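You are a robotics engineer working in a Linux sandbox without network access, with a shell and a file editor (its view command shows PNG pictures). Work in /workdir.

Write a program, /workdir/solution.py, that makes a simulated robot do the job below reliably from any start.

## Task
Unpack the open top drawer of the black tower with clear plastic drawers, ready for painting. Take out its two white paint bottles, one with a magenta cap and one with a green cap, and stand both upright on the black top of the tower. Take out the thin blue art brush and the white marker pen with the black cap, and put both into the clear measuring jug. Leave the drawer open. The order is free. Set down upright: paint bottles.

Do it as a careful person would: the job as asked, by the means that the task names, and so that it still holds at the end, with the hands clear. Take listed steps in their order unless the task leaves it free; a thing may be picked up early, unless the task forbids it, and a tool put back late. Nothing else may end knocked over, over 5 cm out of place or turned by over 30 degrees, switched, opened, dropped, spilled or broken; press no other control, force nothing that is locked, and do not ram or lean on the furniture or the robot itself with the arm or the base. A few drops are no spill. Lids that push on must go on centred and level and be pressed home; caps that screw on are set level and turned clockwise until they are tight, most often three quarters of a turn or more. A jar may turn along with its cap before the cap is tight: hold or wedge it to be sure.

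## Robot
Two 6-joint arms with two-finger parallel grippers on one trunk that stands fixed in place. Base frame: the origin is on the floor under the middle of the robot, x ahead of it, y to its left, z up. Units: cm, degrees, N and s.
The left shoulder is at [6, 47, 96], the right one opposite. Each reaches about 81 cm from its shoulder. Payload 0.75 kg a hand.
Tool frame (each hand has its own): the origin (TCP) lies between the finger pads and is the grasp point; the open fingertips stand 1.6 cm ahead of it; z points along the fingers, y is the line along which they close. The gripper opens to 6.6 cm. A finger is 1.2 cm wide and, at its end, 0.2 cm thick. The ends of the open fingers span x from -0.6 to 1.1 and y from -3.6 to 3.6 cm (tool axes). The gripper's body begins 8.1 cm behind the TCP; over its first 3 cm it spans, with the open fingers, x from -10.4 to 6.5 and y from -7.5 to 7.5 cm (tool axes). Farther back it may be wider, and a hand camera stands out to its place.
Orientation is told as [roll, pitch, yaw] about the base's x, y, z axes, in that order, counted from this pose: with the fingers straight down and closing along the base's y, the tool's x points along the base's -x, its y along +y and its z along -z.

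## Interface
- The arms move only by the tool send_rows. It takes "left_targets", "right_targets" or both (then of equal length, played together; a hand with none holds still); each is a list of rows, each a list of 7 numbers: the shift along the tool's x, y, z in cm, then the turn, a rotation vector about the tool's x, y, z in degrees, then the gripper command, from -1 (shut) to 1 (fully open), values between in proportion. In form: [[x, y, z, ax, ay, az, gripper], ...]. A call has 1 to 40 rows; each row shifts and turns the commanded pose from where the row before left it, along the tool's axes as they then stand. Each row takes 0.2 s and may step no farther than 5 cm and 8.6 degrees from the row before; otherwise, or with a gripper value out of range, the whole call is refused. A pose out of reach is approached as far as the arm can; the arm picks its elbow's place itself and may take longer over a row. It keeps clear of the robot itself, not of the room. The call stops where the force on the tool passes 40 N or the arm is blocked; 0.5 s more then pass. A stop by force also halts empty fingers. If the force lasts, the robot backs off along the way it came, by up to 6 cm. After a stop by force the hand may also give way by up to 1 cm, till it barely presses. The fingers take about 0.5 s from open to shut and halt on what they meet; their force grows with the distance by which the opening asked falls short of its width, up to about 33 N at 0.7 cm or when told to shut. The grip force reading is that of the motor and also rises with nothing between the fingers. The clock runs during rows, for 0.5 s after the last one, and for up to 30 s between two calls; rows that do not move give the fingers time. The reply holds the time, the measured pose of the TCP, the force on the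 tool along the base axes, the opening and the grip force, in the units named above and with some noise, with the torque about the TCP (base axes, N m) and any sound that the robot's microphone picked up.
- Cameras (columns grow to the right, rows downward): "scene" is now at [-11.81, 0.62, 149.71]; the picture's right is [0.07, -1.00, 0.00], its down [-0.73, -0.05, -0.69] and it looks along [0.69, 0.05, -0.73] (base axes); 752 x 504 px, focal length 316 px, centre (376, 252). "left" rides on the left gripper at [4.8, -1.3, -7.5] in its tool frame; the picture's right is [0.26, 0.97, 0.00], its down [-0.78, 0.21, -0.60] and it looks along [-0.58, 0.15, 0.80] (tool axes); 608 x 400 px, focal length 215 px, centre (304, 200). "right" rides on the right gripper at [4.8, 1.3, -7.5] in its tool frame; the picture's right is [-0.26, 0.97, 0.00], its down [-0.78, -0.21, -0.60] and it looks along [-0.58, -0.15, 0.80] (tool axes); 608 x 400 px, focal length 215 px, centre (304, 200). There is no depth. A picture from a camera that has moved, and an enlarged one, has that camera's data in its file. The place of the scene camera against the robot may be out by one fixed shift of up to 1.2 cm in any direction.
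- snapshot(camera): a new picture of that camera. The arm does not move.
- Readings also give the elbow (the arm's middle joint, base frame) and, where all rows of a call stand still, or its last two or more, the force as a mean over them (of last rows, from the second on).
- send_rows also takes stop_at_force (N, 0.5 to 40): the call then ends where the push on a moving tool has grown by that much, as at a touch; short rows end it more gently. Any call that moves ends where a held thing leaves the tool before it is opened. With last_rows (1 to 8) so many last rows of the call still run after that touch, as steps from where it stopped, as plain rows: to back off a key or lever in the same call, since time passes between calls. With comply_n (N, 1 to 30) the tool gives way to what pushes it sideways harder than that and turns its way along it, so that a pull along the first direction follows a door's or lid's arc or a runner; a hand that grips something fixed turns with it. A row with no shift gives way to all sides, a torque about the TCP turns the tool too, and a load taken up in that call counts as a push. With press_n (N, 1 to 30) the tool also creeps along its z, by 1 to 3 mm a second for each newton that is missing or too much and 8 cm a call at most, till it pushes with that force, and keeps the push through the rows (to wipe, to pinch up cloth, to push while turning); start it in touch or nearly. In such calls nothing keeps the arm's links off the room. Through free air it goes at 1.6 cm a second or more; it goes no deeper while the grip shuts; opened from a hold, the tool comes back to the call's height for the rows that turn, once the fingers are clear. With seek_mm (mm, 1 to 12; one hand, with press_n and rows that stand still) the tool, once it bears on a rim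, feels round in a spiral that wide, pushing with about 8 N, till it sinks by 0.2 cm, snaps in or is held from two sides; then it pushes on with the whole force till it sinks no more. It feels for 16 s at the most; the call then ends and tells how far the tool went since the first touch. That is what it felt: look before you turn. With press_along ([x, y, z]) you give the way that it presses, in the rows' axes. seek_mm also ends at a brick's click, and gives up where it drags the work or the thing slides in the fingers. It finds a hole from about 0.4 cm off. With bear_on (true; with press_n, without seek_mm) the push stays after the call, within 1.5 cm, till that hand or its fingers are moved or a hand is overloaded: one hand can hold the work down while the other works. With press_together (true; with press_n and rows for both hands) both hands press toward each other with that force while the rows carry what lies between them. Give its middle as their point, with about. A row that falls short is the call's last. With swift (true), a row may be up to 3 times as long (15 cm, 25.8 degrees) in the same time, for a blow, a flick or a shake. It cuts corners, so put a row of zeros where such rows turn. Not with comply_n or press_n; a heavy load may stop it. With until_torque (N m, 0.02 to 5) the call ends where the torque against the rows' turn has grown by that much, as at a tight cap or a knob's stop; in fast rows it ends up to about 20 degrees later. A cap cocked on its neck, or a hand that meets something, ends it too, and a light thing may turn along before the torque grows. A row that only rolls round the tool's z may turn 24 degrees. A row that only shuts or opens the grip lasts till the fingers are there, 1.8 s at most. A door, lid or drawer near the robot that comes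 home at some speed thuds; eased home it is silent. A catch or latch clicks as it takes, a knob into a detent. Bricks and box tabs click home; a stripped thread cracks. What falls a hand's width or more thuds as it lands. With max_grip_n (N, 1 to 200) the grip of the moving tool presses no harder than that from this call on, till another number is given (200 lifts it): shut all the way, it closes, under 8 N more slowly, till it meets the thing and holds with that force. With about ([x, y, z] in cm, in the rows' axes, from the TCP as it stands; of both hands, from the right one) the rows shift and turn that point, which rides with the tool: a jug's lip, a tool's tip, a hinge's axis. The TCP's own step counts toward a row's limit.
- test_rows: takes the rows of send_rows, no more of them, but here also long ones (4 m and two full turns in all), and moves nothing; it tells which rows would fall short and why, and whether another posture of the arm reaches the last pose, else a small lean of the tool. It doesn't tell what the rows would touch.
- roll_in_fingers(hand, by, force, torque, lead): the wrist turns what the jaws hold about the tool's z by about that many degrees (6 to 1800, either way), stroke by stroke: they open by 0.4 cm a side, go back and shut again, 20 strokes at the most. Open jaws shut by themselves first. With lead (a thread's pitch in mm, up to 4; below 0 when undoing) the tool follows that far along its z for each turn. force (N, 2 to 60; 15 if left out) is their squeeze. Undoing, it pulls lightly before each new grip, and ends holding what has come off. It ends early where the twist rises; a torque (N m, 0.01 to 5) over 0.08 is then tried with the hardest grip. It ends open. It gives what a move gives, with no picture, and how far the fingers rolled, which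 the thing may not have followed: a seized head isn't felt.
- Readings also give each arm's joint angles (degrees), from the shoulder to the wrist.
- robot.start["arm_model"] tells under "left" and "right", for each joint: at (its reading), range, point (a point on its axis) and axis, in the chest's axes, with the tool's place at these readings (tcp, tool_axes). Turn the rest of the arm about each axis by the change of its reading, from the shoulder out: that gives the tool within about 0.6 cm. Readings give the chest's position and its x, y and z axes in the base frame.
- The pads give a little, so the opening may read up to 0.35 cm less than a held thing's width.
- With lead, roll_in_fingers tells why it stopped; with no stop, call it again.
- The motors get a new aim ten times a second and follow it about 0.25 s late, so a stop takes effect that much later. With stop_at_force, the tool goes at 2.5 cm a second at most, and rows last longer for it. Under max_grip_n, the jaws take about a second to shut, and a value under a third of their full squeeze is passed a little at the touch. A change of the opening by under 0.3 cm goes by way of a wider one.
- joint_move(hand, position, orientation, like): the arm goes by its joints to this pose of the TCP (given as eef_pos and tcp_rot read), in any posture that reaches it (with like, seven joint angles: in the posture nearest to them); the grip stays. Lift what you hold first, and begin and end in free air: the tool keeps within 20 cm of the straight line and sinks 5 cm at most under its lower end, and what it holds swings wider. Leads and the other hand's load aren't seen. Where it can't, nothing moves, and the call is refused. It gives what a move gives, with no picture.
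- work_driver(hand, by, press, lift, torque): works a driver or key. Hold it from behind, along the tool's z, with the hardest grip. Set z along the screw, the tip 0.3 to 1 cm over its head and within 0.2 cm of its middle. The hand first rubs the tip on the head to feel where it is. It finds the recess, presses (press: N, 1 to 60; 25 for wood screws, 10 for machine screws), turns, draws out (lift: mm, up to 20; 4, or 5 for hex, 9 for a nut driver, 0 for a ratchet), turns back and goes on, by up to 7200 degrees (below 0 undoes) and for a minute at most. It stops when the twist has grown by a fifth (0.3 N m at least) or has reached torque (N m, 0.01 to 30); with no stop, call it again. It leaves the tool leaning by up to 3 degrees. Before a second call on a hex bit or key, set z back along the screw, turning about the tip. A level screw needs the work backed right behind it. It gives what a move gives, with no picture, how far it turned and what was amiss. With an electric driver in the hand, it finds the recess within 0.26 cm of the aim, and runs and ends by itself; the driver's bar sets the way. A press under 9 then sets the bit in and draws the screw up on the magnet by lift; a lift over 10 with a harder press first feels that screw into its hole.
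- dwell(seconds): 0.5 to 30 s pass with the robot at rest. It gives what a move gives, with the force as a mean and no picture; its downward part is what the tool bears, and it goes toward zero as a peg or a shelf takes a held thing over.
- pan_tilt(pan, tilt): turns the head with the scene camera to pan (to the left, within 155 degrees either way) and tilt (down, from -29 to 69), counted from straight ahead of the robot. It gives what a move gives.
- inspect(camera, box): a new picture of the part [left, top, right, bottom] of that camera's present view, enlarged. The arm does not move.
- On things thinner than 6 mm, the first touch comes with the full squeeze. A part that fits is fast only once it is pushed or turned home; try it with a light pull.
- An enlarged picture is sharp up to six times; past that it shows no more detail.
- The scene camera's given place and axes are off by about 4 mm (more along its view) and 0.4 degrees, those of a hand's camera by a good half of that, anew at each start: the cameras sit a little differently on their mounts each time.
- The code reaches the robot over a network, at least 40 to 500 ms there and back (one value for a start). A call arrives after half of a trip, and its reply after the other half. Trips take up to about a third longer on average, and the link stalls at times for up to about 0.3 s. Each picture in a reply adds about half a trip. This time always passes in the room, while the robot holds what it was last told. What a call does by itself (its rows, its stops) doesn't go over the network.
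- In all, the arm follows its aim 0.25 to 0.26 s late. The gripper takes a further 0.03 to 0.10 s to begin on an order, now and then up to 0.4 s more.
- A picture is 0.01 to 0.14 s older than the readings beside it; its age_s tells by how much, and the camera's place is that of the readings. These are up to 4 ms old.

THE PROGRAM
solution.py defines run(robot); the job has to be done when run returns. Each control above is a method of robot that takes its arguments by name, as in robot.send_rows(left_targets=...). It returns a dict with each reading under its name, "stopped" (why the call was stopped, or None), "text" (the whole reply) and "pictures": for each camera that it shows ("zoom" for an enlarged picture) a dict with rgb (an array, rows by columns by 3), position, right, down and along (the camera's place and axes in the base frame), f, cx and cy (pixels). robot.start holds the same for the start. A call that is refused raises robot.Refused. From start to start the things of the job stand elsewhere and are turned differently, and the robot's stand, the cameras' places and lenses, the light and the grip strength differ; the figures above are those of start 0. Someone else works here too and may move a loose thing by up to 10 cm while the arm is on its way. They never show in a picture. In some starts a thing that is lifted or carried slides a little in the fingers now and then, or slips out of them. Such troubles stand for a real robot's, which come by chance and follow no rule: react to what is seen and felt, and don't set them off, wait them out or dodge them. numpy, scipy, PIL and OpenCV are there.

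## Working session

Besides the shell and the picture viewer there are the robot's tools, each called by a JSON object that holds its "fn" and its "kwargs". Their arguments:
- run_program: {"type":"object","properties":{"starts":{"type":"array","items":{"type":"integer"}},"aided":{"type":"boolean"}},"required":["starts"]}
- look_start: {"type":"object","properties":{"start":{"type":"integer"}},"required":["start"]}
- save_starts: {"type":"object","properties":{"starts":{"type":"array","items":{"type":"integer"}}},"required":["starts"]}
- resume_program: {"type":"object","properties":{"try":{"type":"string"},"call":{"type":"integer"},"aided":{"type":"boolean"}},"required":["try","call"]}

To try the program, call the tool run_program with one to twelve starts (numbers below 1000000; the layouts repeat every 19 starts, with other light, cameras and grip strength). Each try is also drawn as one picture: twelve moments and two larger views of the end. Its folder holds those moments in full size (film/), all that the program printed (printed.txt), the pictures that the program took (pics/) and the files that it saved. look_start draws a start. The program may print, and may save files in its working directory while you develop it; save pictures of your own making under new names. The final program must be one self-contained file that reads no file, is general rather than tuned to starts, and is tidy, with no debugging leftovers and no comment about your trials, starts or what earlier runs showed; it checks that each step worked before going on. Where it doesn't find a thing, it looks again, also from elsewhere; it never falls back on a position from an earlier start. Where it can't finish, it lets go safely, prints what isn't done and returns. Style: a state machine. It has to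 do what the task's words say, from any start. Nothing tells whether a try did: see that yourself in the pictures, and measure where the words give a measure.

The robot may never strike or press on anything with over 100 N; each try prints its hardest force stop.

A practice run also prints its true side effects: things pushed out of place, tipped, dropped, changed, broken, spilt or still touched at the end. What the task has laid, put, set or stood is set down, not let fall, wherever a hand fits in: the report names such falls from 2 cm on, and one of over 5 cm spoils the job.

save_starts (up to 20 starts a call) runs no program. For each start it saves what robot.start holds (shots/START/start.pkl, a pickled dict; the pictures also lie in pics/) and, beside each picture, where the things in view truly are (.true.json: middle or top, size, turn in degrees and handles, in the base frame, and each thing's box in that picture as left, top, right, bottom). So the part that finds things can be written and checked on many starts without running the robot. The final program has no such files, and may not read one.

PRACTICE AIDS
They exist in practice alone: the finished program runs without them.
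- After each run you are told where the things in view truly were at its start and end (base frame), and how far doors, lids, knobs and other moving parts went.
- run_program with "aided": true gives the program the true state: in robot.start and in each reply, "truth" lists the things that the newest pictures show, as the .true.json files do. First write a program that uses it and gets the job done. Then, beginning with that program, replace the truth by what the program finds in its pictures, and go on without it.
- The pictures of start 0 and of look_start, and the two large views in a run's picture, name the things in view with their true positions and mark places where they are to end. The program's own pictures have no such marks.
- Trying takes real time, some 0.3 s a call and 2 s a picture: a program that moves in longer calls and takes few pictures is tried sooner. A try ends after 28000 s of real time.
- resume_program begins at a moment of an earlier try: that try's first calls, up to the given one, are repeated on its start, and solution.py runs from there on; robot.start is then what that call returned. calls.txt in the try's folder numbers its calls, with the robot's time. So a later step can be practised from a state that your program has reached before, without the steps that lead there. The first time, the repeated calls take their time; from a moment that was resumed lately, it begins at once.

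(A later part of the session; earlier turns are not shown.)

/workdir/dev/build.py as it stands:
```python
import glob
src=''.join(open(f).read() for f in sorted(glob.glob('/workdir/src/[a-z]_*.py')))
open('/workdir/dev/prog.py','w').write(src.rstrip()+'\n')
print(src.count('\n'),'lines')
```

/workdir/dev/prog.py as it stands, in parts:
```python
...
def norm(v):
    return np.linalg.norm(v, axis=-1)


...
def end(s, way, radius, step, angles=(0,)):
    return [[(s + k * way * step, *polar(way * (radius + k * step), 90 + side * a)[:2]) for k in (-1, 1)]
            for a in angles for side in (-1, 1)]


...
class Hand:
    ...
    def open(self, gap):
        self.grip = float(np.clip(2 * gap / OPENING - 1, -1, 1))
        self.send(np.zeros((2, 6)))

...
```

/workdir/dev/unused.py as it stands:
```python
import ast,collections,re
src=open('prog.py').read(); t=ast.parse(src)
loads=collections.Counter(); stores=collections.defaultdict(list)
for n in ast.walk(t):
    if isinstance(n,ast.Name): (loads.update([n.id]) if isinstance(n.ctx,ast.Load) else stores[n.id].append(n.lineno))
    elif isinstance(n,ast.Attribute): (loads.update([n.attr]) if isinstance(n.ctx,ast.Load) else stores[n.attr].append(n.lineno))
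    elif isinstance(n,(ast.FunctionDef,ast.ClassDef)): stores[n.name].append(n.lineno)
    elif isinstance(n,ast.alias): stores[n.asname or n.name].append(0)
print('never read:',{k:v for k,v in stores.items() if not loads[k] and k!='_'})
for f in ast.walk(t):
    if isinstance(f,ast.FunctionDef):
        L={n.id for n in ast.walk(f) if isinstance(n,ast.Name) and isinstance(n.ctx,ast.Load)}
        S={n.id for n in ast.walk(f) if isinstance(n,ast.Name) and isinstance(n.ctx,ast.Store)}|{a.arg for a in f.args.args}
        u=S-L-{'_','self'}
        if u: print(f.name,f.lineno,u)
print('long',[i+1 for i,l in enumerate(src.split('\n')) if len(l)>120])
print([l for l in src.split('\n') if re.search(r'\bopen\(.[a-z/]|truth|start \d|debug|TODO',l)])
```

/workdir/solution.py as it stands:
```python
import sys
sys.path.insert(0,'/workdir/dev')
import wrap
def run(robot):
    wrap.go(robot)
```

{"fn": "run_program", "kwargs": {"starts": [254,255,256,257,258,259,260,261,262,263,264,265]}}

```text
start 254: the program ran to its end; ended at 359 s after 136 calls; force stops 0; side effects: none; picture: runs/032_start254/film.png
truly, at the start (base frame, cm): magenta paint bottle middle [42.1, 2.3, 73.9], turned 123.0 degrees; plastic drawer tower top top [66.0, -2.3, 88.0], turned -135.0 degrees; sea green paint bottle middle [54.4, 30.8, 73.9], turned 19.0 degrees; art brush middle [48.4, 18.0, 67.0], turned -87.0 degrees; measuring jug middle [56.7, 1.9, 95.2], turned 161.0 degrees; marker pen middle [34.7, 20.5, 67.5], turned 135.0 degrees
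truly, at the end (base frame, cm): magenta paint bottle middle [65.9, 13.9, 95.4], turned 155.0 degrees; sea green paint bottle middle [46.7, -2.7, 95.4], turned -59.0 degrees; art brush middle [58.0, 6.2, 99.5], turned 74.0 degrees; measuring jug middle [56.7, 1.9, 95.2], turned 161.0 degrees; marker pen middle [60.0, 0.0, 95.2], turned 29.0 degrees; lid middle [65.9, 13.9, 102.2], turned 155.0 degrees; lid middle [46.7, -2.7, 102.2], turned -59.0 degrees; tower's top drawer middle [45.7, 18.0, 72.9], slid to 27.9 (shut 0.0, open 30.4); marker cap middle [58.3, 1.4, 90.6], turned 29.0 degrees
truly, parts that move: tower's top drawer slides from 0 (shut) to 304 (open) mm: 280 at the start, 279 to 280 on the way, 279 at the end; tower's second drawer slides from 0 (shut) to 304 (open) mm: 0 at the start, 0 to 0 on the way, 0 at the end; tower's third drawer slides from 0 (shut) to 304 (open) mm: 0 at the start, 0 to 0 on the way, 0 at the end
All four things are in their places.

start 255: the program ran to its end; ended at 298 s after 128 calls; force stops 0; side effects: none; picture: runs/032_start255/film.png
truly, at the start (base frame, cm): magenta paint bottle middle [36.9, 7.8, 73.9], turned 103.0 degrees; plastic drawer tower top top [66.0, -2.3, 88.0], turned -135.0 degrees; sea green paint bottle middle [54.2, 27.8, 73.9], turned 10.0 degrees; art brush middle [49.9, 15.8, 67.0], turned 141.0 degrees; measuring jug middle [55.4, -2.6, 95.2], turned 55.0 degrees; marker pen middle [34.7, 20.5, 67.5], turned 135.0 degrees; lid middle [36.9, 7.8, 80.8], turned 103.0 degrees
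truly, at the end (base frame, cm): magenta paint bottle middle [63.9, 11.7, 95.4], turned 169.0 degrees; plastic drawer tower top top [66.0, -2.3, 88.0], turned -135.0 degrees; sea green paint bottle middle [56.4, 8.2, 95.4], turned -74.0 degrees; art brush middle [50.7, -0.9, 99.5], turned 135.0 degrees; measuring jug middle [55.4, -2.6, 95.2], turned 55.0 degrees; marker pen middle [56.2, -5.1, 95.1], turned 41.0 degrees; lid middle [56.4, 8.2, 102.2], turned -74.0 degrees; lid middle [63.9, 11.7, 102.2], turned 169.0 degrees; tower's top drawer middle [45.8, 17.8, 72.9], slid to 27.71 (shut 0.0, open 30.4); marker cap middle [54.2, -4.0, 90.6], turned 41.0 degrees
truly, parts that move: tower's top drawer slides from 0 (shut) to 304 (open) mm: 280 at the start, 277.1 to 280 on the way, 277.1 at the end; tower's second drawer slides from 0 (shut) to 304 (open) mm: 0 at the start, 0 to 0 on the way, 0 at the end
All four things are in their places.

start 256: the program ran to its end; ended at 429 s after 159 calls; force stops 0; side effects: none; picture: runs/032_start256/film.png
truly, at the start (base frame, cm): magenta paint bottle middle [45.2, 10.3, 73.9], turned 156.0 degrees; plastic drawer tower top top [66.0, -2.3, 88.0], turned -135.0 degrees; sea green paint bottle middle [51.6, 21.9, 73.9], turned -65.0 degrees; art brush middle [41.3, 19.1, 67.0], turned -136.0 degrees; measuring jug middle [52.9, -1.6, 95.2], turned -130.0 degrees; marker pen middle [34.7, 20.5, 67.5], turned 135.0 degrees; lid middle [45.2, 10.3, 80.8], turned 156.0 degrees
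truly, at the end (base frame, cm): magenta paint bottle middle [62.9, 11.4, 95.4], turned 175.0 degrees; plastic drawer tower top top [66.0, -2.3, 88.0], turned -135.0 degrees; sea green paint bottle middle [66.8, 18.7, 95.4], turned -127.0 degrees; art brush middle [50.0, 2.5, 99.6], turned 170.0 degrees; measuring jug middle [52.9, -1.6, 95.2], turned -130.0 degrees; marker pen middle [53.4, -2.6, 95.1], turned 22.0 degrees; lid middle [66.8, 18.7, 102.2], turned -127.0 degrees; lid middle [62.9, 11.4, 102.2], turned 175.0 degrees; tower's top drawer middle [45.6, 18.0, 72.9], slid to 27.97 (shut 0.0, open 30.4); marker cap middle [54.3, -0.6, 90.5], turned 22.0 degrees
truly, parts that move: tower's top drawer slides from 0 (shut) to 304 (open) mm: 280 at the start, 279.3 to 280 on the way, 279.7 at the end; tower's second drawer slides from 0 (shut) to 304 (open) mm: 0 at the start, 0 to 0 on the way, 0 at the end
carry: stopped in row 14 (left hand): the held thing left the tool; the commanded pose is now the measured one
carry: stopped in row 11 (left hand): the held thing left the tool; the commanded pose is now the measured one
All four things are in their places.

start 257: the program ran to its end; ended at 413 s after 159 calls; force stops 0; side effects: none; picture: runs/032_start257/film.png
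truly, at the start (base frame, cm): magenta paint bottle middle [38.9, 10.2, 73.9], turned 121.0 degrees; plastic drawer tower top top [66.0, -2.3, 88.0], turned -135.0 degrees; sea green paint bottle middle [48.9, 29.5, 73.9], turned -81.0 degrees; art brush middle [53.2, 19.3, 67.0], turned 44.0 degrees; measuring jug middle [61.1, 5.7, 95.2], turned 108.0 degrees; marker pen middle [34.7, 20.5, 67.5], turned 135.0 degrees; lid middle [38.9, 10.2, 80.8], turned 121.0 degrees
truly, at the end (base frame, cm): magenta paint bottle middle [49.3, -2.4, 95.4], turned -161.0 degrees; sea green paint bottle middle [66.8, 16.9, 95.4], turned -177.0 degrees; art brush middle [57.2, 5.3, 99.4], turned 153.0 degrees; measuring jug middle [61.2, 5.7, 95.2], turned 108.0 degrees; marker pen middle [61.9, 3.3, 93.9], turned 41.0 degrees; lid middle [66.8, 16.9, 102.2], turned -177.0 degrees; marker cap middle [60.7, 6.8, 90.4], turned 41.0 degrees; tower's top drawer middle [45.8, 17.8, 72.9], slid to 27.68 (shut 0.0, open 30.4); lid middle [49.3, -2.4, 102.2], turned -161.0 degrees
truly, parts that move: tower's top drawer slides from 0 (shut) to 304 (open) mm: 280 at the start, 276.6 to 280 on the way, 276.8 at the end; tower's second drawer slides from 0 (shut) to 304 (open) mm: 0 at the start, 0 to 0 on the way, 0 at the end
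All four things are in their places.

start 258: the program ran to its end; ended at 453 s after 186 calls; force stops 0; side effects: none; picture: runs/032_start258/film.png
truly, at the start (base frame, cm): magenta paint bottle middle [38.0, 12.1, 73.9], turned 89.0 degrees; plastic drawer tower top top [66.0, -2.3, 88.0], turned -135.0 degrees; sea green paint bottle middle [45.0, 28.6, 73.9], turned 74.0 degrees; art brush middle [58.5, 14.3, 67.0], turned -111.0 degrees; measuring jug middle [53.1, -1.9, 95.2], turned 6.0 degrees; marker pen middle [34.7, 20.5, 67.5], turned 135.0 degrees; lid middle [38.0, 12.1, 80.8], turned 89.0 degrees; lid middle [45.0, 28.6, 80.8], turned 74.0 degrees
truly, at the end (base frame, cm): magenta paint bottle middle [62.2, 11.9, 95.4], turned 137.0 degrees; sea green paint bottle middle [66.0, 18.8, 95.4], turned -34.0 degrees; art brush middle [53.4, -2.9, 97.7], turned -39.0 degrees; measuring jug middle [53.2, -1.9, 95.2], turned 6.0 degrees; marker pen middle [52.8, -3.8, 95.1], turned 25.0 degrees; lid middle [66.0, 18.8, 102.2], turned -34.0 degrees; lid middle [62.2, 11.9, 102.2], turned 137.0 degrees; tower's top drawer middle [45.4, 18.2, 72.9], slid to 28.22 (shut 0.0, open 30.4); marker cap middle [51.9, -1.8, 90.6], turned 25.0 degrees
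truly, parts that move: tower's top drawer slides from 0 (shut) to 304 (open) mm: 280 at the start, 279.1 to 299.1 on the way, 282.2 at the end; tower's second drawer slides from 0 (shut) to 304 (open) mm: 0 at the start, 0 to 0 on the way, 0 at the end
All four things are in their places.

start 259: the program ran to its end; ended at 472 s after 192 calls; force stops 0; side effects: none; picture: runs/032_start259/film.png
truly, at the start (base frame, cm): magenta paint bottle middle [42.4, 7.1, 73.9], turned -70.0 degrees; plastic drawer tower top top [66.0, -2.3, 88.0], turned -135.0 degrees; sea green paint bottle middle [56.4, 24.0, 73.9], turned 175.0 degrees; art brush middle [58.0, 14.9, 67.0], turned 38.0 degrees; measuring jug middle [60.0, 3.3, 95.2], turned -143.0 degrees; marker pen middle [34.7, 20.5, 67.5], turned 135.0 degrees; lid middle [42.4, 7.1, 80.8], turned -70.0 degrees
truly, at the end (base frame, cm): magenta paint bottle middle [46.6, -2.8, 95.4], turned -71.0 degrees; sea green paint bottle middle [66.4, 15.6, 95.4], turned 108.0 degrees; art brush middle [56.8, 6.5, 99.6], turned 180.0 degrees; measuring jug middle [60.0, 3.3, 95.2], turned -143.0 degrees; marker pen middle [63.0, 3.1, 95.2], turned 53.0 degrees; lid middle [66.4, 15.6, 102.2], turned 108.0 degrees; tower's top drawer middle [45.6, 18.0, 72.9], slid to 27.93 (shut 0.0, open 30.4); lid middle [46.6, -2.8, 102.2], turned -71.0 degrees; marker cap middle [61.3, 4.4, 90.6], turned 53.0 degrees
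truly, parts that move: tower's top drawer slides from 0 (shut) to 304 (open) mm: 280 at the start, 279.3 to 299.3 on the way, 279.3 at the end; tower's second drawer slides from 0 (shut) to 304 (open) mm: 0 at the start, 0 to 0 on the way, 0 at the end; tower's third drawer slides from 0 (shut) to 304 (open) mm: 0 at the start, 0 to 0 on the way, 0 at the end
All four things are in their places.

start 260: the program ran to its end; ended at 473 s after 186 calls; force stops 0; side effects: none; picture: runs/032_start260/film.png
truly, at the start (base frame, cm): magenta paint bottle middle [40.2, 4.8, 73.9], turned 74.0 degrees; plastic drawer tower top top [66.0, -2.3, 88.0], turned -135.0 degrees; sea green paint bottle middle [54.2, 30.1, 73.9], turned -57.0 degrees; art brush middle [58.1, 15.2, 67.0], turned 66.0 degrees; measuring jug middle [51.9, -1.3, 95.2], turned -100.0 degrees; marker pen middle [34.7, 20.5, 67.5], turned 135.0 degrees
truly, at the end (base frame, cm): magenta paint bottle middle [64.0, 11.3, 95.4], turned 119.0 degrees; sea green paint bottle middle [66.3, 18.6, 95.4], turned -150.0 degrees; art brush middle [53.8, -0.4, 98.0], turned -43.0 degrees; measuring jug middle [52.0, -1.3, 95.2], turned -100.0 degrees; marker pen middle [53.8, -1.2, 95.1], turned 50.0 degrees; lid middle [66.3, 18.6, 102.2], turned -150.0 degrees; lid middle [64.0, 11.3, 102.2], turned 119.0 degrees; tower's top drawer middle [45.6, 18.0, 72.9], slid to 28.0 (shut 0.0, open 30.4); marker cap middle [51.7, -0.2, 90.6], turned 50.0 degrees
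truly, parts that move: tower's top drawer slides from 0 (shut) to 304 (open) mm: 280 at the start, 278.6 to 299.1 on the way, 280 at the end; tower's second drawer slides from 0 (shut) to 304 (open) mm: 0 at the start, 0 to 0 on the way, 0 at the end; tower's third drawer slides from 0 (shut) to 304 (open) mm: 0 at the start, 0 to 0 on the way, 0 at the end
All four things are in their places.

start 261: the program ran to its end; ended at 337 s after 143 calls; force stops 0; side effects: none; picture: runs/032_start261/film.png
truly, at the start (base frame, cm): magenta paint bottle middle [32.4, 10.1, 73.9], turned 51.0 degrees; sea green paint bottle middle [44.0, 36.3, 73.9], turned -154.0 degrees; art brush middle [49.4, 10.0, 67.0], turned 82.0 degrees; measuring jug middle [55.8, -0.3, 95.2], turned -68.0 degrees; marker pen middle [34.7, 20.5, 67.5], turned 135.0 degrees; lid middle [44.0, 36.3, 80.8], turned -154.0 degrees; lid middle [32.4, 10.1, 80.8], turned 51.0 degrees
truly, at the end (base frame, cm): magenta paint bottle middle [65.1, 15.1, 95.4], turned 140.0 degrees; plastic drawer tower top top [66.0, -2.3, 88.0], turned -135.0 degrees; sea green paint bottle middle [45.2, -2.6, 95.4], turned 77.0 degrees; art brush middle [54.9, -0.8, 97.7], turned -84.0 degrees; measuring jug middle [55.8, -0.3, 95.2], turned -68.0 degrees; marker pen middle [56.9, 0.6, 95.0], turned 47.0 degrees; lid middle [45.2, -2.6, 102.2], turned 77.0 degrees; lid middle [65.1, 15.1, 102.2], turned 140.0 degrees; marker cap middle [54.3, 0.8, 90.6], turned 47.0 degrees; tower's top drawer middle [45.8, 17.8, 72.9], slid to 27.66 (shut 0.0, open 30.4)
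truly, parts that move: tower's top drawer slides from 0 (shut) to 304 (open) mm: 280 at the start, 276.6 to 280 on the way, 276.6 at the end; tower's second drawer slides from 0 (shut) to 304 (open) mm: 0 at the start, 0 to 0 on the way, 0 at the end; tower's third drawer slides from 0 (shut) to 304 (open) mm: 0 at the start, 0 to 0 on the way, 0 at the end
take_aim: the art brush is not where it was
All four things are in their places.

start 262: the program ran to its end; ended at 443 s after 183 calls; force stops 0; side effects: none; picture: runs/032_start262/film.png
truly, at the start (base frame, cm): magenta paint bottle middle [40.1, 3.3, 73.9], turned 44.0 degrees; plastic drawer tower top top [66.0, -2.3, 88.0], turned -135.0 degrees; sea green paint bottle middle [45.9, 34.3, 73.9], turned 68.0 degrees; art brush middle [50.8, 11.1, 67.0], turned -15.0 degrees; measuring jug middle [49.8, -2.0, 95.2], turned -173.0 degrees; marker pen middle [34.7, 20.5, 67.5], turned 135.0 degrees; lid middle [40.1, 3.3, 80.8], turned 44.0 degrees
truly, at the end (base frame, cm): magenta paint bottle middle [64.6, 11.5, 95.4], turned 100.0 degrees; plastic drawer tower top top [66.0, -2.3, 88.0], turned -135.0 degrees; sea green paint bottle middle [57.9, 9.5, 95.4], turned -71.0 degrees; art brush middle [49.5, 0.6, 98.1], turned 163.0 degrees; measuring jug middle [49.8, -2.0, 95.2], turned -172.0 degrees; marker pen middle [52.4, -1.8, 93.9], turned 47.0 degrees; lid middle [57.9, 9.5, 102.2], turned -71.0 degrees; lid middle [64.6, 11.5, 102.2], turned 100.0 degrees; marker cap middle [48.7, -2.6, 90.5], turned 47.0 degrees; tower's top drawer middle [45.8, 17.9, 72.9], slid to 27.74 (shut 0.0, open 30.4)
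truly, parts that move: tower's top drawer slides from 0 (shut) to 304 (open) mm: 280 at the start, 277.4 to 301.3 on the way, 277.4 at the end; tower's second drawer slides from 0 (shut) to 304 (open) mm: 0 at the start, 0 to 0 on the way, 0 at the end
All four things are in their places.

start 263: the program ran to its end; ended at 289 s after 126 calls; force stops 0; side effects: none; picture: runs/032_start263/film.png
truly, at the start (base frame, cm): magenta paint bottle middle [38.5, 7.2, 73.9], turned 10.0 degrees; plastic drawer tower top top [66.0, -2.3, 88.0], turned -135.0 degrees; sea green paint bottle middle [46.7, 37.1, 73.9], turned -157.0 degrees; art brush middle [52.8, 14.0, 67.0], turned 151.0 degrees; measuring jug middle [64.6, 12.3, 95.2], turned -152.0 degrees; marker pen middle [34.7, 20.5, 67.5], turned 135.0 degrees; lid middle [38.5, 7.2, 80.8], turned 10.0 degrees
truly, at the end (base frame, cm): magenta paint bottle middle [48.8, -2.4, 95.4], turned 47.0 degrees; sea green paint bottle middle [53.4, 4.0, 95.4], turned 86.0 degrees; art brush middle [66.4, 10.9, 97.8], turned -45.0 degrees; measuring jug middle [64.6, 12.3, 95.2], turned -152.0 degrees; marker pen middle [68.2, 12.7, 95.2], turned 62.0 degrees; lid middle [53.4, 4.0, 102.2], turned 86.0 degrees; lid middle [48.8, -2.4, 102.2], turned 47.0 degrees; marker cap middle [66.1, 13.2, 90.6], turned 62.0 degrees; tower's top drawer middle [45.7, 17.9, 72.9], slid to 27.8 (shut 0.0, open 30.4)
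truly, parts that move: tower's top drawer slides from 0 (shut) to 304 (open) mm: 280 at the start, 277.9 to 280 on the way, 278 at the end; tower's second drawer slides from 0 (shut) to 304 (open) mm: 0 at the start, 0 to 0 on the way, 0 at the end
All four things are in their places.

start 264: the program ran to its end; ended at 318 s after 135 calls; force stops 0; side effects: none; picture: runs/032_start264/film.png
truly, at the start (base frame, cm): magenta paint bottle middle [35.8, 6.4, 73.9], turned -33.0 degrees; plastic drawer tower top top [66.0, -2.3, 88.0], turned -135.0 degrees; sea green paint bottle middle [47.0, 19.4, 73.9], turned 11.0 degrees; art brush middle [57.8, 13.5, 67.0], turned -154.0 degrees; measuring jug middle [56.5, 2.6, 95.2], turned 174.0 degrees; marker pen middle [34.7, 20.5, 67.5], turned 135.0 degrees; lid middle [35.8, 6.4, 80.8], turned -33.0 degrees; lid middle [47.0, 19.4, 80.8], turned 11.0 degrees
truly, at the end (base frame, cm): magenta paint bottle middle [65.1, 14.9, 95.4], turned 55.0 degrees; sea green paint bottle middle [46.2, -2.7, 95.4], turned -17.0 degrees; art brush middle [60.3, 2.4, 97.4], turned -8.0 degrees; measuring jug middle [56.5, 2.6, 95.2], turned 174.0 degrees; marker pen middle [59.4, 1.0, 95.1], turned 27.0 degrees; lid middle [46.2, -2.7, 102.2], turned -17.0 degrees; lid middle [65.1, 14.9, 102.2], turned 55.0 degrees; marker cap middle [58.1, 2.9, 90.6], turned 27.0 degrees; tower's top drawer middle [45.8, 17.9, 72.9], slid to 27.76 (shut 0.0, open 30.4)
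truly, parts that move: tower's top drawer slides from 0 (shut) to 304 (open) mm: 280 at the start, 277.6 to 280 on the way, 277.6 at the end; tower's second drawer slides from 0 (shut) to 304 (open) mm: 0 at the start, 0 to 0 on the way, 0 at the end; tower's third drawer slides from 0 (shut) to 304 (open) mm: 0 at the start, 0 to 0 on the way, 0 at the end
All four things are in their places.

start 265: the program ran to its end; ended at 371 s after 152 calls; force stops 0; side effects: none; picture: runs/032_start265/film.png
truly, at the start (base frame, cm): magenta paint bottle middle [42.5, 12.9, 73.9], turned 63.0 degrees; plastic drawer tower top top [66.0, -2.3, 88.0], turned -135.0 degrees; sea green paint bottle middle [54.3, 22.8, 73.9], turned -60.0 degrees; art brush middle [40.6, 5.4, 67.0], turned 127.0 degrees; measuring jug middle [50.7, -0.9, 95.2], turned -60.0 degrees; marker pen middle [34.7, 20.5, 67.5], turned 135.0 degrees; lid middle [42.5, 12.9, 80.8], turned 63.0 degrees
truly, at the end (base frame, cm): magenta paint bottle middle [62.0, 10.4, 95.4], turned 100.0 degrees; plastic drawer tower top top [66.0, -2.3, 88.0], turned -135.0 degrees; sea green paint bottle middle [66.4, 17.7, 95.4], turned -119.0 degrees; art brush middle [48.2, 1.1, 97.7], turned 160.0 degrees; measuring jug middle [50.7, -0.9, 95.2], turned -60.0 degrees; marker pen middle [49.6, -1.3, 94.9], turned 20.0 degrees; lid middle [62.0, 10.4, 102.2], turned 100.0 degrees; lid middle [66.4, 17.7, 102.2], turned -119.0 degrees; marker cap middle [50.3, 1.1, 90.5], turned 20.0 degrees; tower's top drawer middle [45.7, 17.9, 72.9], slid to 27.8 (shut 0.0, open 30.4)
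truly, parts that move: tower's top drawer slides from 0 (shut) to 304 (open) mm: 280 at the start, 277.7 to 280 on the way, 278 at the end; tower's second drawer slides from 0 (shut) to 304 (open) mm: 0 at the start, 0 to 0 on the way, 0 at the end
take: the fingers have missed the art brush
All four things are in their places.
```

```bash
cd /workdir/dev; sed -i 's/\btrials\b/samples/g' ../src/*.py; python3 build.py; python3 unused.py; grep -n "samples" prog.py; cp prog.py /workdir/solution.py; cp -r ../src ../src_v8; cd /tmp && python3 -c "
import importlib.util as u
s=u.spec_from_file_location('solution','/workdir/solution.py'); m=u.module_from_spec(s); s.loader.exec_module(m); print(m.run)"; grep -n "#" /workdir/solution.py | cut -c1-170
```

```text
1682 lines
never read: {'__init__': [169, 263, 475, 678, 1200, 1280]}
long []
['    def open(self, gap):', '            self.hand.open(self.hand.gap + (2.6 if self.kind.bottle else 1.5))', '        self.hand.open(gap)']
450:    """For each row of limits, the cheapest parameters that random samples find, and their cost."""
452:    samples = RNG.uniform(low, high, (len(low), size, low.shape[2]))
453:    points, costs, rows = samples[:, :0], np.zeros((len(low), 0)), np.arange(len(low))[:, None]
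455:        points = np.hstack([points, samples])
456:        costs = np.hstack([costs, cost_of(samples.reshape(-1, low.shape[2])).reshape(len(low), -1)])
459:        samples = points[:, RNG.integers(best.shape[1], size=size // 4)]
460:        samples = np.clip(samples + RNG.normal(size=samples.shape) * (high - low) * 0.13 * 0.72 ** k, low, high)
568:        def put_cost(samples):
569:            each = len(samples) // len(p)
570:            return self.put_cost(np.repeat(foot, each, 0), np.repeat(axis, each, 0), samples)
1056:        samples = points[RNG.choice(best, 400)] + RNG.normal(size=(400, len(steps))) * steps * 0.72 ** k
1057:        points, scores = np.vstack([points[best], samples]), np.r_[scores[best], score_of(samples)]
<function run at 0x7f907243c860>
20:# ---------------------------------------------------------------- shapes of the things
36:    rest: float         # height of the axis when it lies
37:    hull: tuple         # capsules (s0, s1, radius) that enclose it
38:    grip: tuple         # places to hold it, counted from the end that goes down
39:    angles: range       # between its axis and the fingers
40:    spin: float         # how far the hand may lean sideways over it where it lies
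41:    swing: float        # how far the closing fingers may turn it there
84:# ---------------------------------------------------------------- poses (4 x 4, singly or stacked)
155:# ---------------------------------------------------------------- the arm
219:# Balls (x, y, z, radius) that fill the hand, in the tool's frame; a finger's y counts from its pad.
245:# ---------------------------------------------------------------- what is in the way
280:             box_distance(points, (-99, -99, 0), (24, -32, 199)),        # furniture beside the tower
281:             points[..., 0] + TOP_HALF,                                  # the wall behind it
345:# ---------------------------------------------------------------- ways through the free space
347:JOINT_LEVER = np.array([0.9, 0.8, 0.6, 0.22, 0.35, 0.2])      # cm of motion for a degree
425:# ---------------------------------------------------------------- where to take hold and to let go
537:            topples = 1 - np.exp(-(norm(along[:, :2]) / 0.18) ** 2)       # a marker left standing is in the brush's way
546:        cost += 2.2 * np.maximum(10 - s, 0) * (self.kind is BRUSH)       # its thin end gives a poor hold
666:# ---------------------------------------------------------------- pictures, and the tower in them
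847:    for way in ([0, 1, 0], [1, 0, 0]):       # the tower has many parallel edges, so a fit may be off along one way
905:# ---------------------------------------------------------------- the things in the pictures
927:# How well the colours (log RGB) just inside and just outside an outline fit a part of a thing.
971:# Pairs of points (inside, outside), each as (along the axis, sideways, over the end's edge).
972:# They come two by two, on the left and on the right of the thing.
1029:    if pairs[..., 1].max() < 1.5:       # a thin thing shows nothing end on
1031:    else:                               # a thick one hides its own cap
1111:        if not thing.upright():     # the ground that it lies on tells that
1187:# ---------------------------------------------------------------- moving the hand
1189:STIFFNESS = 17.0        # of the arm, in N for a cm up or down
1269:# ---------------------------------------------------------------- the job
1272:IN_JUG = {MARKER: 0.56, BRUSH: 0.45}        # the jug's own streaks look somewhat like the marker
1303:    # ---- looking
1378:    # ---- moving
1425:    # ---- states
1570:            for play in (0.8, 0.15):        # where one finger is lower, it leaves the ground as they close
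1662:        if not self.kind.bottle:        # room for the lower finger as it opens
```

{"fn": "run_program", "kwargs": {"starts": [266,267,268,269,270,271,272,273,274,275,276,277]}}

```text
start 266: the program ran to its end; ended at 352 s after 134 calls; force stops 0; side effects: none; picture: runs/033_start266/film.png
truly, at the start (base frame, cm): magenta paint bottle middle [37.8, 4.4, 73.9], turned -125.0 degrees; plastic drawer tower top top [66.0, -2.3, 88.0], turned -135.0 degrees; sea green paint bottle middle [47.9, 33.7, 73.9], turned 80.0 degrees; art brush middle [50.1, 23.3, 67.0], turned 133.0 degrees; measuring jug middle [63.2, 10.8, 95.2], turned -33.0 degrees; marker pen middle [34.7, 20.5, 67.5], turned 135.0 degrees
truly, at the end (base frame, cm): magenta paint bottle middle [48.5, -2.4, 95.4], turned -72.0 degrees; sea green paint bottle middle [52.6, 4.4, 95.4], turned -11.0 degrees; art brush middle [63.8, 11.4, 97.8], turned -25.0 degrees; measuring jug middle [63.2, 10.8, 95.2], turned -33.0 degrees; marker pen middle [61.6, 9.7, 95.1], turned 38.0 degrees; lid middle [52.6, 4.4, 102.2], turned -11.0 degrees; lid middle [48.5, -2.4, 102.2], turned -72.0 degrees; marker cap middle [62.1, 11.9, 90.5], turned 38.0 degrees; tower's top drawer middle [45.7, 18.0, 72.9], slid to 27.87 (shut 0.0, open 30.4)
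truly, parts that move: tower's top drawer slides from 0 (shut) to 304 (open) mm: 280 at the start, 278.7 to 280 on the way, 278.7 at the end; tower's second drawer slides from 0 (shut) to 304 (open) mm: 0 at the start, 0 to 0 on the way, 0 at the end
All four things are in their places.

start 267: the program ran to its end; ended at 440 s after 184 calls; force stops 0; side effects: none; picture: runs/033_start267/film.png
truly, at the start (base frame, cm): magenta paint bottle middle [44.2, -28.7, 73.9], turned -67.0 degrees; plastic drawer tower top top [55.0, -48.3, 88.0], turned -180.0 degrees; sea green paint bottle middle [63.0, -22.3, 73.9], turned -117.0 degrees; art brush middle [55.5, -19.8, 67.0], turned 90.0 degrees; measuring jug middle [47.1, -41.8, 95.2], turned 9.0 degrees; marker pen middle [49.1, -10.0, 67.5], turned 90.0 degrees
truly, at the end (base frame, cm): magenta paint bottle middle [43.6, -60.1, 95.4], turned -31.0 degrees; sea green paint bottle middle [67.6, -37.1, 95.4], turned -112.0 degrees; art brush middle [47.6, -42.0, 97.8], turned -25.0 degrees; measuring jug middle [47.1, -41.8, 95.2], turned 9.0 degrees; marker pen middle [46.2, -42.5, 94.2], turned 58.0 degrees; marker cap middle [43.0, -41.1, 90.5], turned 58.0 degrees; lid middle [43.6, -60.1, 102.2], turned -31.0 degrees; lid middle [67.6, -37.1, 102.2], turned -112.0 degrees
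truly, parts that move: tower's top drawer slides from 0 (shut) to 304 (open) mm: 280 at the start, 280 to 300.9 on the way, 283.1 at the end; tower's second drawer slides from 0 (shut) to 304 (open) mm: 0 at the start, 0 to 0 on the way, 0 at the end
All four things are in their places.

start 268: the program ran to its end; ended at 312 s after 129 calls; force stops 0; side effects: none; picture: runs/033_start268/film.png
truly, at the start (base frame, cm): magenta paint bottle middle [42.9, 5.9, 73.9], turned -29.0 degrees; plastic drawer tower top top [66.0, -2.3, 88.0], turned -135.0 degrees; sea green paint bottle middle [42.4, 35.3, 73.9], turned 2.0 degrees; art brush middle [54.0, 14.2, 67.0], turned 108.0 degrees; measuring jug middle [50.4, 0.2, 95.2], turned -121.0 degrees; marker pen middle [34.7, 20.5, 67.5], turned 135.0 degrees; lid middle [42.4, 35.3, 80.8], turned 2.0 degrees
truly, at the end (base frame, cm): magenta paint bottle middle [63.6, 11.9, 95.4], turned -16.0 degrees; sea green paint bottle middle [65.9, 19.3, 95.4], turned -139.0 degrees; art brush middle [51.6, -0.4, 97.8], turned -59.0 degrees; measuring jug middle [50.5, 0.1, 95.2], turned -121.0 degrees; marker pen middle [53.0, 1.2, 95.0], turned 54.0 degrees; lid middle [65.9, 19.3, 102.2], turned -139.0 degrees; lid middle [63.6, 11.9, 102.2], turned -16.0 degrees; marker cap middle [50.4, 0.7, 90.6], turned 54.0 degrees; tower's top drawer middle [45.8, 17.9, 72.9], slid to 27.75 (shut 0.0, open 30.4)
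truly, parts that move: tower's top drawer slides from 0 (shut) to 304 (open) mm: 280 at the start, 277.5 to 280 on the way, 277.5 at the end; tower's second drawer slides from 0 (shut) to 304 (open) mm: 0 at the start, 0 to 0 on the way, 0 at the end
All four things are in their places.

start 269: the program ran to its end; ended at 453 s after 200 calls; force stops 0; side effects: none; picture: runs/033_start269/film.png
truly, at the start (base frame, cm): magenta paint bottle middle [37.5, 12.2, 73.9], turned 127.0 degrees; plastic drawer tower top top [66.0, -2.3, 88.0], turned -135.0 degrees; sea green paint bottle middle [44.0, 35.8, 73.9], turned 176.0 degrees; art brush middle [53.3, 16.5, 67.0], turned -13.0 degrees; measuring jug middle [56.9, 4.3, 95.2], turned -139.0 degrees; marker pen middle [34.7, 20.5, 67.5], turned 135.0 degrees; lid middle [44.0, 35.8, 80.8], turned 176.0 degrees; lid middle [37.5, 12.2, 80.8], turned 127.0 degrees
truly, at the end (base frame, cm): magenta paint bottle middle [65.9, 16.3, 95.4], turned -164.0 degrees; sea green paint bottle middle [45.3, -2.7, 95.4], turned 47.0 degrees; art brush middle [60.4, 6.2, 97.9], turned -21.0 degrees; measuring jug middle [56.9, 4.3, 95.2], turned -139.0 degrees; marker pen middle [59.8, 4.7, 95.1], turned 62.0 degrees; lid middle [65.9, 16.3, 102.2], turned -164.0 degrees; marker cap middle [57.4, 5.0, 90.6], turned 62.0 degrees; tower's top drawer middle [45.5, 18.2, 72.9], slid to 28.17 (shut 0.0, open 30.4); lid middle [45.3, -2.7, 102.2], turned 47.0 degrees
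truly, parts that move: tower's top drawer slides from 0 (shut) to 304 (open) mm: 280 at the start, 279.4 to 302.9 on the way, 281.7 at the end; tower's second drawer slides from 0 (shut) to 304 (open) mm: 0 at the start, 0 to 0 on the way, 0 at the end
take: the fingers have missed the art brush
All four things are in their places.

start 270: the program ran to its end; ended at 338 s after 125 calls; force stops 0; side effects: none; picture: runs/033_start270/film.png
truly, at the start (base frame, cm): magenta paint bottle middle [24.7, 18.5, 73.9], turned 21.0 degrees; plastic drawer tower top top [66.0, -2.3, 88.0], turned -135.0 degrees; sea green paint bottle middle [57.6, 22.3, 73.9], turned 57.0 degrees; art brush middle [47.3, 12.0, 67.0], turned 122.0 degrees; measuring jug middle [61.9, 13.2, 95.2], turned -141.0 degrees; marker pen middle [34.7, 20.5, 67.5], turned 135.0 degrees; lid middle [24.7, 18.5, 80.8], turned 21.0 degrees
truly, at the end (base frame, cm): magenta paint bottle middle [49.1, -2.1, 95.4], turned 143.0 degrees; sea green paint bottle middle [52.6, 4.3, 95.4], turned 26.0 degrees; art brush middle [64.5, 13.0, 97.8], turned -41.0 degrees; measuring jug middle [62.0, 13.2, 95.2], turned -141.0 degrees; marker pen middle [65.0, 13.2, 95.2], turned 64.0 degrees; lid middle [52.6, 4.3, 102.2], turned 26.0 degrees; marker cap middle [62.9, 13.8, 90.6], turned 64.0 degrees; lid middle [49.1, -2.1, 102.2], turned 143.0 degrees; tower's top drawer middle [45.6, 18.0, 72.9], slid to 27.94 (shut 0.0, open 30.4)
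truly, parts that move: tower's top drawer slides from 0 (shut) to 304 (open) mm: 280 at the start, 279.4 to 280 on the way, 279.4 at the end; tower's second drawer slides from 0 (shut) to 304 (open) mm: 0 at the start, 0 to 0 on the way, 0 at the end
All four things are in their places.

start 271: the program ran to its end; ended at 354 s after 135 calls; force stops 0; side effects: none; picture: runs/033_start271/film.png
truly, at the start (base frame, cm): magenta paint bottle middle [37.1, 5.9, 73.9], turned 170.0 degrees; sea green paint bottle middle [40.5, 31.3, 73.9], turned -37.0 degrees; art brush middle [57.1, 18.0, 67.0], turned 148.0 degrees; measuring jug middle [55.4, -0.6, 95.2], turned -135.0 degrees; marker pen middle [34.7, 20.5, 67.5], turned 135.0 degrees; lid middle [40.5, 31.3, 80.8], turned -37.0 degrees; lid middle [37.1, 5.9, 80.8], turned 170.0 degrees
truly, at the end (base frame, cm): magenta paint bottle middle [65.4, 12.6, 95.4], turned -120.0 degrees; sea green paint bottle middle [44.6, -2.3, 95.4], turned -179.0 degrees; art brush middle [56.0, -1.6, 97.8], turned -74.0 degrees; measuring jug middle [55.4, -0.6, 95.2], turned -135.0 degrees; marker pen middle [57.5, -1.5, 95.2], turned 48.0 degrees; lid middle [65.4, 12.6, 102.2], turned -120.0 degrees; tower's top drawer middle [45.8, 17.8, 72.9], slid to 27.69 (shut 0.0, open 30.4); lid middle [44.6, -2.3, 102.2], turned -179.0 degrees; marker cap middle [56.6, 0.4, 90.6], turned 48.0 degrees
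truly, parts that move: tower's top drawer slides from 0 (shut) to 304 (open) mm: 280 at the start, 276.9 to 280 on the way, 276.9 at the end; tower's second drawer slides from 0 (shut) to 304 (open) mm: 0 at the start, 0 to 0 on the way, 0 at the end
All four things are in their places.

start 272: the program ran to its end; ended at 420 s after 159 calls; force stops 0; side effects: none; picture: runs/033_start272/film.png
truly, at the start (base frame, cm): magenta paint bottle middle [39.5, 5.6, 73.9], turned 175.0 degrees; plastic drawer tower top top [66.0, -2.3, 88.0], turned -135.0 degrees; sea green paint bottle middle [54.8, 29.8, 73.9], turned 98.0 degrees; art brush middle [50.9, 22.6, 67.0], turned -37.0 degrees; measuring jug middle [57.7, 2.2, 95.2], turned -101.0 degrees; marker pen middle [34.7, 20.5, 67.5], turned 135.0 degrees; lid middle [39.5, 5.6, 80.8], turned 175.0 degrees
truly, at the end (base frame, cm): magenta paint bottle middle [66.3, 14.9, 95.4], turned -132.0 degrees; sea green paint bottle middle [47.4, -2.6, 95.4], turned 22.0 degrees; art brush middle [57.7, 1.8, 97.7], turned -105.0 degrees; measuring jug middle [57.7, 2.2, 95.2], turned -101.0 degrees; marker pen middle [58.2, 1.7, 95.1], turned 28.0 degrees; lid middle [47.5, -2.6, 102.2], turned 22.0 degrees; lid middle [66.3, 14.9, 102.2], turned -132.0 degrees; marker cap middle [57.8, 3.9, 90.6], turned 28.0 degrees; tower's top drawer middle [45.6, 18.1, 72.9], slid to 28.06 (shut 0.0, open 30.4)
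truly, parts that move: tower's top drawer slides from 0 (shut) to 304 (open) mm: 280 at the start, 278.5 to 280.6 on the way, 280.6 at the end; tower's second drawer slides from 0 (shut) to 304 (open) mm: 0 at the start, 0 to 0 on the way, 0 at the end
All four things are in their places.

start 273: the program ran to its end; ended at 403 s after 140 calls; force stops 0; side effects: none; picture: runs/033_start273/film.png
truly, at the start (base frame, cm): magenta paint bottle middle [42.1, 2.3, 73.9], turned 123.0 degrees; plastic drawer tower top top [66.0, -2.3, 88.0], turned -135.0 degrees; sea green paint bottle middle [54.4, 30.8, 73.9], turned 19.0 degrees; art brush middle [48.4, 18.0, 67.0], turned -87.0 degrees; measuring jug middle [56.7, 1.9, 95.2], turned 161.0 degrees; marker pen middle [34.7, 20.5, 67.5], turned 135.0 degrees
truly, at the end (base frame, cm): magenta paint bottle middle [65.9, 14.1, 95.4], turned 157.0 degrees; sea green paint bottle middle [46.6, -2.7, 95.4], turned -67.0 degrees; art brush middle [58.4, -0.6, 97.7], turned -50.0 degrees; measuring jug middle [56.7, 1.9, 95.2], turned 161.0 degrees; marker pen middle [60.6, 0.6, 95.0], turned 29.0 degrees; lid middle [65.9, 14.1, 102.2], turned 157.0 degrees; tower's top drawer middle [45.7, 17.9, 72.9], slid to 27.84 (shut 0.0, open 30.4); lid middle [46.6, -2.7, 102.2], turned -67.0 degrees; marker cap middle [58.1, 1.2, 90.6], turned 29.0 degrees
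truly, parts that move: tower's top drawer slides from 0 (shut) to 304 (open) mm: 280 at the start, 278.4 to 280 on the way, 278.4 at the end; tower's second drawer slides from 0 (shut) to 304 (open) mm: 0 at the start, 0 to 0 on the way, 0 at the end
take_aim: the art brush is not where it was
All four things are in their places.

start 274: the program ran to its end; ended at 313 s after 126 calls; force stops 0; side effects: none; picture: runs/033_start274/film.png
truly, at the start (base frame, cm): magenta paint bottle middle [36.9, 7.8, 73.9], turned 103.0 degrees; plastic drawer tower top top [66.0, -2.3, 88.0], turned -135.0 degrees; sea green paint bottle middle [54.2, 27.8, 73.9], turned 10.0 degrees; art brush middle [49.9, 15.8, 67.0], turned 141.0 degrees; measuring jug middle [55.4, -2.6, 95.2], turned 55.0 degrees; marker pen middle [34.7, 20.5, 67.5], turned 135.0 degrees; lid middle [36.9, 7.8, 80.8], turned 103.0 degrees
truly, at the end (base frame, cm): magenta paint bottle middle [63.7, 11.8, 95.4], turned 169.0 degrees; plastic drawer tower top top [66.0, -2.3, 88.0], turned -135.0 degrees; sea green paint bottle middle [56.3, 8.4, 95.4], turned -53.0 degrees; art brush middle [50.5, -1.6, 99.4], turned 135.0 degrees; measuring jug middle [55.4, -2.6, 95.2], turned 55.0 degrees; marker pen middle [56.3, -5.1, 95.2], turned 46.0 degrees; lid middle [56.3, 8.4, 102.2], turned -53.0 degrees; lid middle [63.7, 11.8, 102.2], turned 169.0 degrees; tower's top drawer middle [45.8, 17.9, 72.9], slid to 27.75 (shut 0.0, open 30.4); marker cap middle [54.5, -3.9, 90.6], turned 46.0 degrees
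truly, parts that move: tower's top drawer slides from 0 (shut) to 304 (open) mm: 280 at the start, 277.5 to 280.1 on the way, 277.5 at the end; tower's second drawer slides from 0 (shut) to 304 (open) mm: 0 at the start, 0 to 0 on the way, 0 at the end
All four things are in their places.

start 275: the program ran to its end; ended at 343 s after 131 calls; force stops 0; side effects: none; picture: runs/033_start275/film.png
truly, at the start (base frame, cm): magenta paint bottle middle [45.2, 10.3, 73.9], turned 156.0 degrees; sea green paint bottle middle [51.6, 21.9, 73.9], turned -65.0 degrees; art brush middle [41.3, 19.1, 67.0], turned -136.0 degrees; measuring jug middle [52.9, -1.6, 95.2], turned -130.0 degrees; marker pen middle [34.7, 20.5, 67.5], turned 135.0 degrees
truly, at the end (base frame, cm): magenta paint bottle middle [63.9, 12.2, 95.4], turned 165.0 degrees; plastic drawer tower top top [66.0, -2.3, 88.0], turned -135.0 degrees; sea green paint bottle middle [66.4, 19.2, 95.4], turned -125.0 degrees; art brush middle [55.0, -1.9, 97.8], turned -50.0 degrees; measuring jug middle [52.9, -1.6, 95.2], turned -130.0 degrees; marker pen middle [54.6, -2.5, 95.1], turned 25.0 degrees; lid middle [66.4, 19.2, 102.2], turned -125.0 degrees; lid middle [63.9, 12.2, 102.2], turned 165.0 degrees; tower's top drawer middle [45.6, 18.0, 72.9], slid to 27.98 (shut 0.0, open 30.4); marker cap middle [53.3, -0.6, 90.6], turned 25.0 degrees
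truly, parts that move: tower's top drawer slides from 0 (shut) to 304 (open) mm: 280 at the start, 279.6 to 280 on the way, 279.8 at the end; tower's second drawer slides from 0 (shut) to 304 (open) mm: 0 at the start, 0 to 0 on the way, 0 at the end
All four things are in their places.

start 276: the program ran to its end; ended at 397 s after 162 calls; force stops 0; side effects: none; picture: runs/033_start276/film.png
truly, at the start (base frame, cm): magenta paint bottle middle [38.9, 10.2, 73.9], turned 121.0 degrees; plastic drawer tower top top [66.0, -2.3, 88.0], turned -135.0 degrees; sea green paint bottle middle [48.9, 29.5, 73.9], turned -81.0 degrees; art brush middle [53.2, 19.3, 67.0], turned 44.0 degrees; measuring jug middle [61.1, 5.7, 95.2], turned 108.0 degrees; marker pen middle [34.7, 20.5, 67.5], turned 135.0 degrees; lid middle [38.9, 10.2, 80.8], turned 121.0 degrees
truly, at the end (base frame, cm): magenta paint bottle middle [48.1, -2.3, 95.4], turned 152.0 degrees; plastic drawer tower top top [66.0, -2.3, 88.0], turned -135.0 degrees; sea green paint bottle middle [66.3, 17.2, 95.4], turned -178.0 degrees; art brush middle [59.9, 5.9, 97.7], turned 168.0 degrees; measuring jug middle [61.2, 5.7, 95.2], turned 108.0 degrees; marker pen middle [63.4, 2.9, 95.2], turned 55.0 degrees; lid middle [66.3, 17.2, 102.2], turned -178.0 degrees; lid middle [48.1, -2.3, 102.2], turned 152.0 degrees; tower's top drawer middle [45.8, 17.8, 72.9], slid to 27.7 (shut 0.0, open 30.4); marker cap middle [61.4, 3.5, 90.6], turned 55.0 degrees
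truly, parts that move: tower's top drawer slides from 0 (shut) to 304 (open) mm: 280 at the start, 277 to 280 on the way, 277 at the end; tower's second drawer slides from 0 (shut) to 304 (open) mm: 0 at the start, 0 to 0 on the way, 0 at the end
All four things are in their places.

start 277: the program ran to its end; ended at 449 s after 186 calls; force stops 0; side effects: none; picture: runs/033_start277/film.png
truly, at the start (base frame, cm): magenta paint bottle middle [38.0, 12.1, 73.9], turned 89.0 degrees; plastic drawer tower top top [66.0, -2.3, 88.0], turned -135.0 degrees; sea green paint bottle middle [45.0, 28.6, 73.9], turned 74.0 degrees; art brush middle [58.5, 14.3, 67.0], turned -111.0 degrees; measuring jug middle [53.1, -1.9, 95.2], turned 6.0 degrees; marker pen middle [34.7, 20.5, 67.5], turned 135.0 degrees; lid middle [38.0, 12.1, 80.8], turned 89.0 degrees; lid middle [45.0, 28.6, 80.8], turned 74.0 degrees
truly, at the end (base frame, cm): magenta paint bottle middle [60.9, 10.3, 95.4], turned 166.0 degrees; plastic drawer tower top top [66.0, -2.3, 88.0], turned -135.0 degrees; sea green paint bottle middle [65.6, 17.4, 95.4], turned -28.0 degrees; art brush middle [50.9, -3.8, 97.7], turned -99.0 degrees; measuring jug middle [53.2, -1.9, 95.2], turned 6.0 degrees; marker pen middle [53.2, -3.4, 95.1], turned 25.0 degrees; lid middle [65.6, 17.4, 102.2], turned -28.0 degrees; lid middle [60.9, 10.3, 102.2], turned 166.0 degrees; tower's top drawer middle [45.4, 18.2, 72.9], slid to 28.21 (shut 0.0, open 30.4); marker cap middle [51.3, -1.9, 90.6], turned 25.0 degrees
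truly, parts that move: tower's top drawer slides from 0 (shut) to 304 (open) mm: 280 at the start, 279.1 to 301 on the way, 282.1 at the end; tower's second drawer slides from 0 (shut) to 304 (open) mm: 0 at the start, 0 to 0 on the way, 0 at the end
All four things are in their places.
```

```bash
cd /workdir; cmp solution.py dev/prog.py && echo same; ls runs/033_start266 runs/033_start266/film; ls runs/033_start266/pics | tail -5; cat > dev/endsheet.py <<'EOF'
import sys,glob,json,os,cv2,numpy as np
ims=[]
for run in sorted(glob.glob(f'/workdir/runs/{sys.argv[1]}_start*')):
    f=sorted(glob.glob(run+'/pics/*.png'),key=lambda f:int(os.path.basename(f).split('_')[0]))[-1]
    j=json.load(open(f[:-4]+'.json')); im=cv2.imread(f); s=int(run.split('start')[1])
    c=np.array([55,-44,92.]) if s%19==1 else np.array([56,6,92.])
    d=c-np.array(j['position']); z=d@j['along']; u=j['cx']+j['f']*(d@j['right'])/z; v=j['cy']+j['f']*(d@j['down'])/z; r=j['f']*24/z
    M=np.array([[240/r,0,240-u*240/r],[0,240/r,220-v*240/r]])
    o=cv2.warpAffine(im,M,(480,440),flags=cv2.INTER_CUBIC); o=(255*(o/255.)**.75).astype(np.uint8)
    cv2.putText(o,str(s),(6,22),0,.7,(0,255,255),2); ims.append(o)
while len(ims)%4: ims.append(ims[0]*0)
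cv2.imwrite('/workdir/v/end.png',np.vstack([np.hstack(ims[i:i+4]) for i in range(0,len(ims),4)]))
EOF
python3 dev/endsheet.py 033
python3 - <<'EOF'
import numpy as np
# start: magenta, green, brush, jug (x, y, yaw), marker -- copied from the run's report
D={266:((48.5,-2.4),(52.6,4.4),(63.8,11.4,97.8),(63.2,10.8,-33),(61.6,9.7,95.1)),
267:((43.6,-60.1),(67.6,-37.1),(47.6,-42.0,97.8),(47.1,-41.8,9),(46.2,-42.5,94.2)),
268:((63.6,11.9),(65.9,19.3),(51.6,-.4,97.8),(50.5,.1,-121),(53,1.2,95)),
269:((65.9,16.3),(45.3,-2.7),(60.4,6.2,97.9),(56.9,4.3,-139),(59.8,4.7,95.1)),
270:((49.1,-2.1),(52.6,4.3),(64.5,13,97.8),(62,13.2,-141),(65,13.2,95.2)),
271:((65.4,12.6),(44.6,-2.3),(56,-1.6,97.8),(55.4,-.6,-135),(57.5,-1.5,95.2)),
272:((66.3,14.9),(47.4,-2.6),(57.7,1.8,97.7),(57.7,2.2,-101),(58.2,1.7,95.1)),
273:((65.9,14.1),(46.6,-2.7),(58.4,-.6,97.7),(56.7,1.9,161),(60.6,.6,95)),
274:((63.7,11.8),(56.3,8.4),(50.5,-1.6,99.4),(55.4,-2.6,55),(56.3,-5.1,95.2)),
275:((63.9,12.2),(66.4,19.2),(55,-1.9,97.8),(52.9,-1.6,-130),(54.6,-2.5,95.1)),
276:((48.1,-2.3),(66.3,17.2),(59.9,5.9,97.7),(61.2,5.7,108),(63.4,2.9,95.2)),
277:((60.9,10.3),(65.6,17.4),(50.9,-3.8,97.7),(53.2,-1.9,6),(53.2,-3.4,95.1))}
for s,(m,g,b,j,k) in D.items():
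    c,a=((55,-48.3),90) if s%19==1 else ((66,-2.3),135); a=np.radians(a); R=np.array([[np.cos(a),np.sin(a)],[-np.sin(a),np.cos(a)]])
    ax=np.array(j[:2])-1.5*np.array([np.cos(np.radians(j[2])),np.sin(np.radians(j[2]))])
    print(s,'bottle rim to edge %.1f %.1f'%tuple(19.5-2.6-np.abs(R@(np.array(p)-c)).max() for p in (m,g)),' off the jug axis: brush %.1f marker %.1f'%tuple(np.linalg.norm(np.array(p[:2])-ax) for p in (b,k)))
EOF
```

```text
same
runs/033_start266:
calls.txt
film
film.png
pics
printed.txt
solution.py

runs/033_start266/film:
00_0s.png
01_36s.png
02_50s.png
03_74s.png
04_97s.png
05_124s.png
06_141s.png
07_172s.png
08_219s.png
09_274s.png
10_307s.png
11_352s.png
153_zoom.png
162_zoom.json
162_zoom.png
163_zoom.json
163_zoom.png
266 bottle rim to edge 4.5 2.7  off the jug axis: brush 1.9 marker 1.9
267 bottle rim to edge 5.1 4.3  off the jug axis: brush 2.0 marker 0.7
268 bottle rim to edge 5.2 1.6  off the jug axis: brush 1.8 marker 1.7
269 bottle rim to edge 3.7 2.0  off the jug axis: brush 2.5 marker 1.9
270 bottle rim to edge 4.8 2.8  off the jug axis: brush 1.8 marker 2.1
271 bottle rim to edge 5.9 1.8  off the jug axis: brush 2.1 marker 2.2
272 bottle rim to edge 4.5 3.5  off the jug axis: brush 1.9 marker 2.0
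273 bottle rim to edge 5.2 2.9  off the jug axis: brush 2.0 marker 2.6
274 bottle rim to edge 5.3 2.5  off the jug axis: brush 4.6 marker 2.2
275 bottle rim to edge 5.2 1.4  off the jug axis: brush 1.8 marker 2.2
276 bottle rim to edge 4.2 2.9  off the jug axis: brush 2.4 marker 2.2
277 bottle rim to edge 4.4 2.7  off the jug axis: brush 1.9 marker 2.0
```

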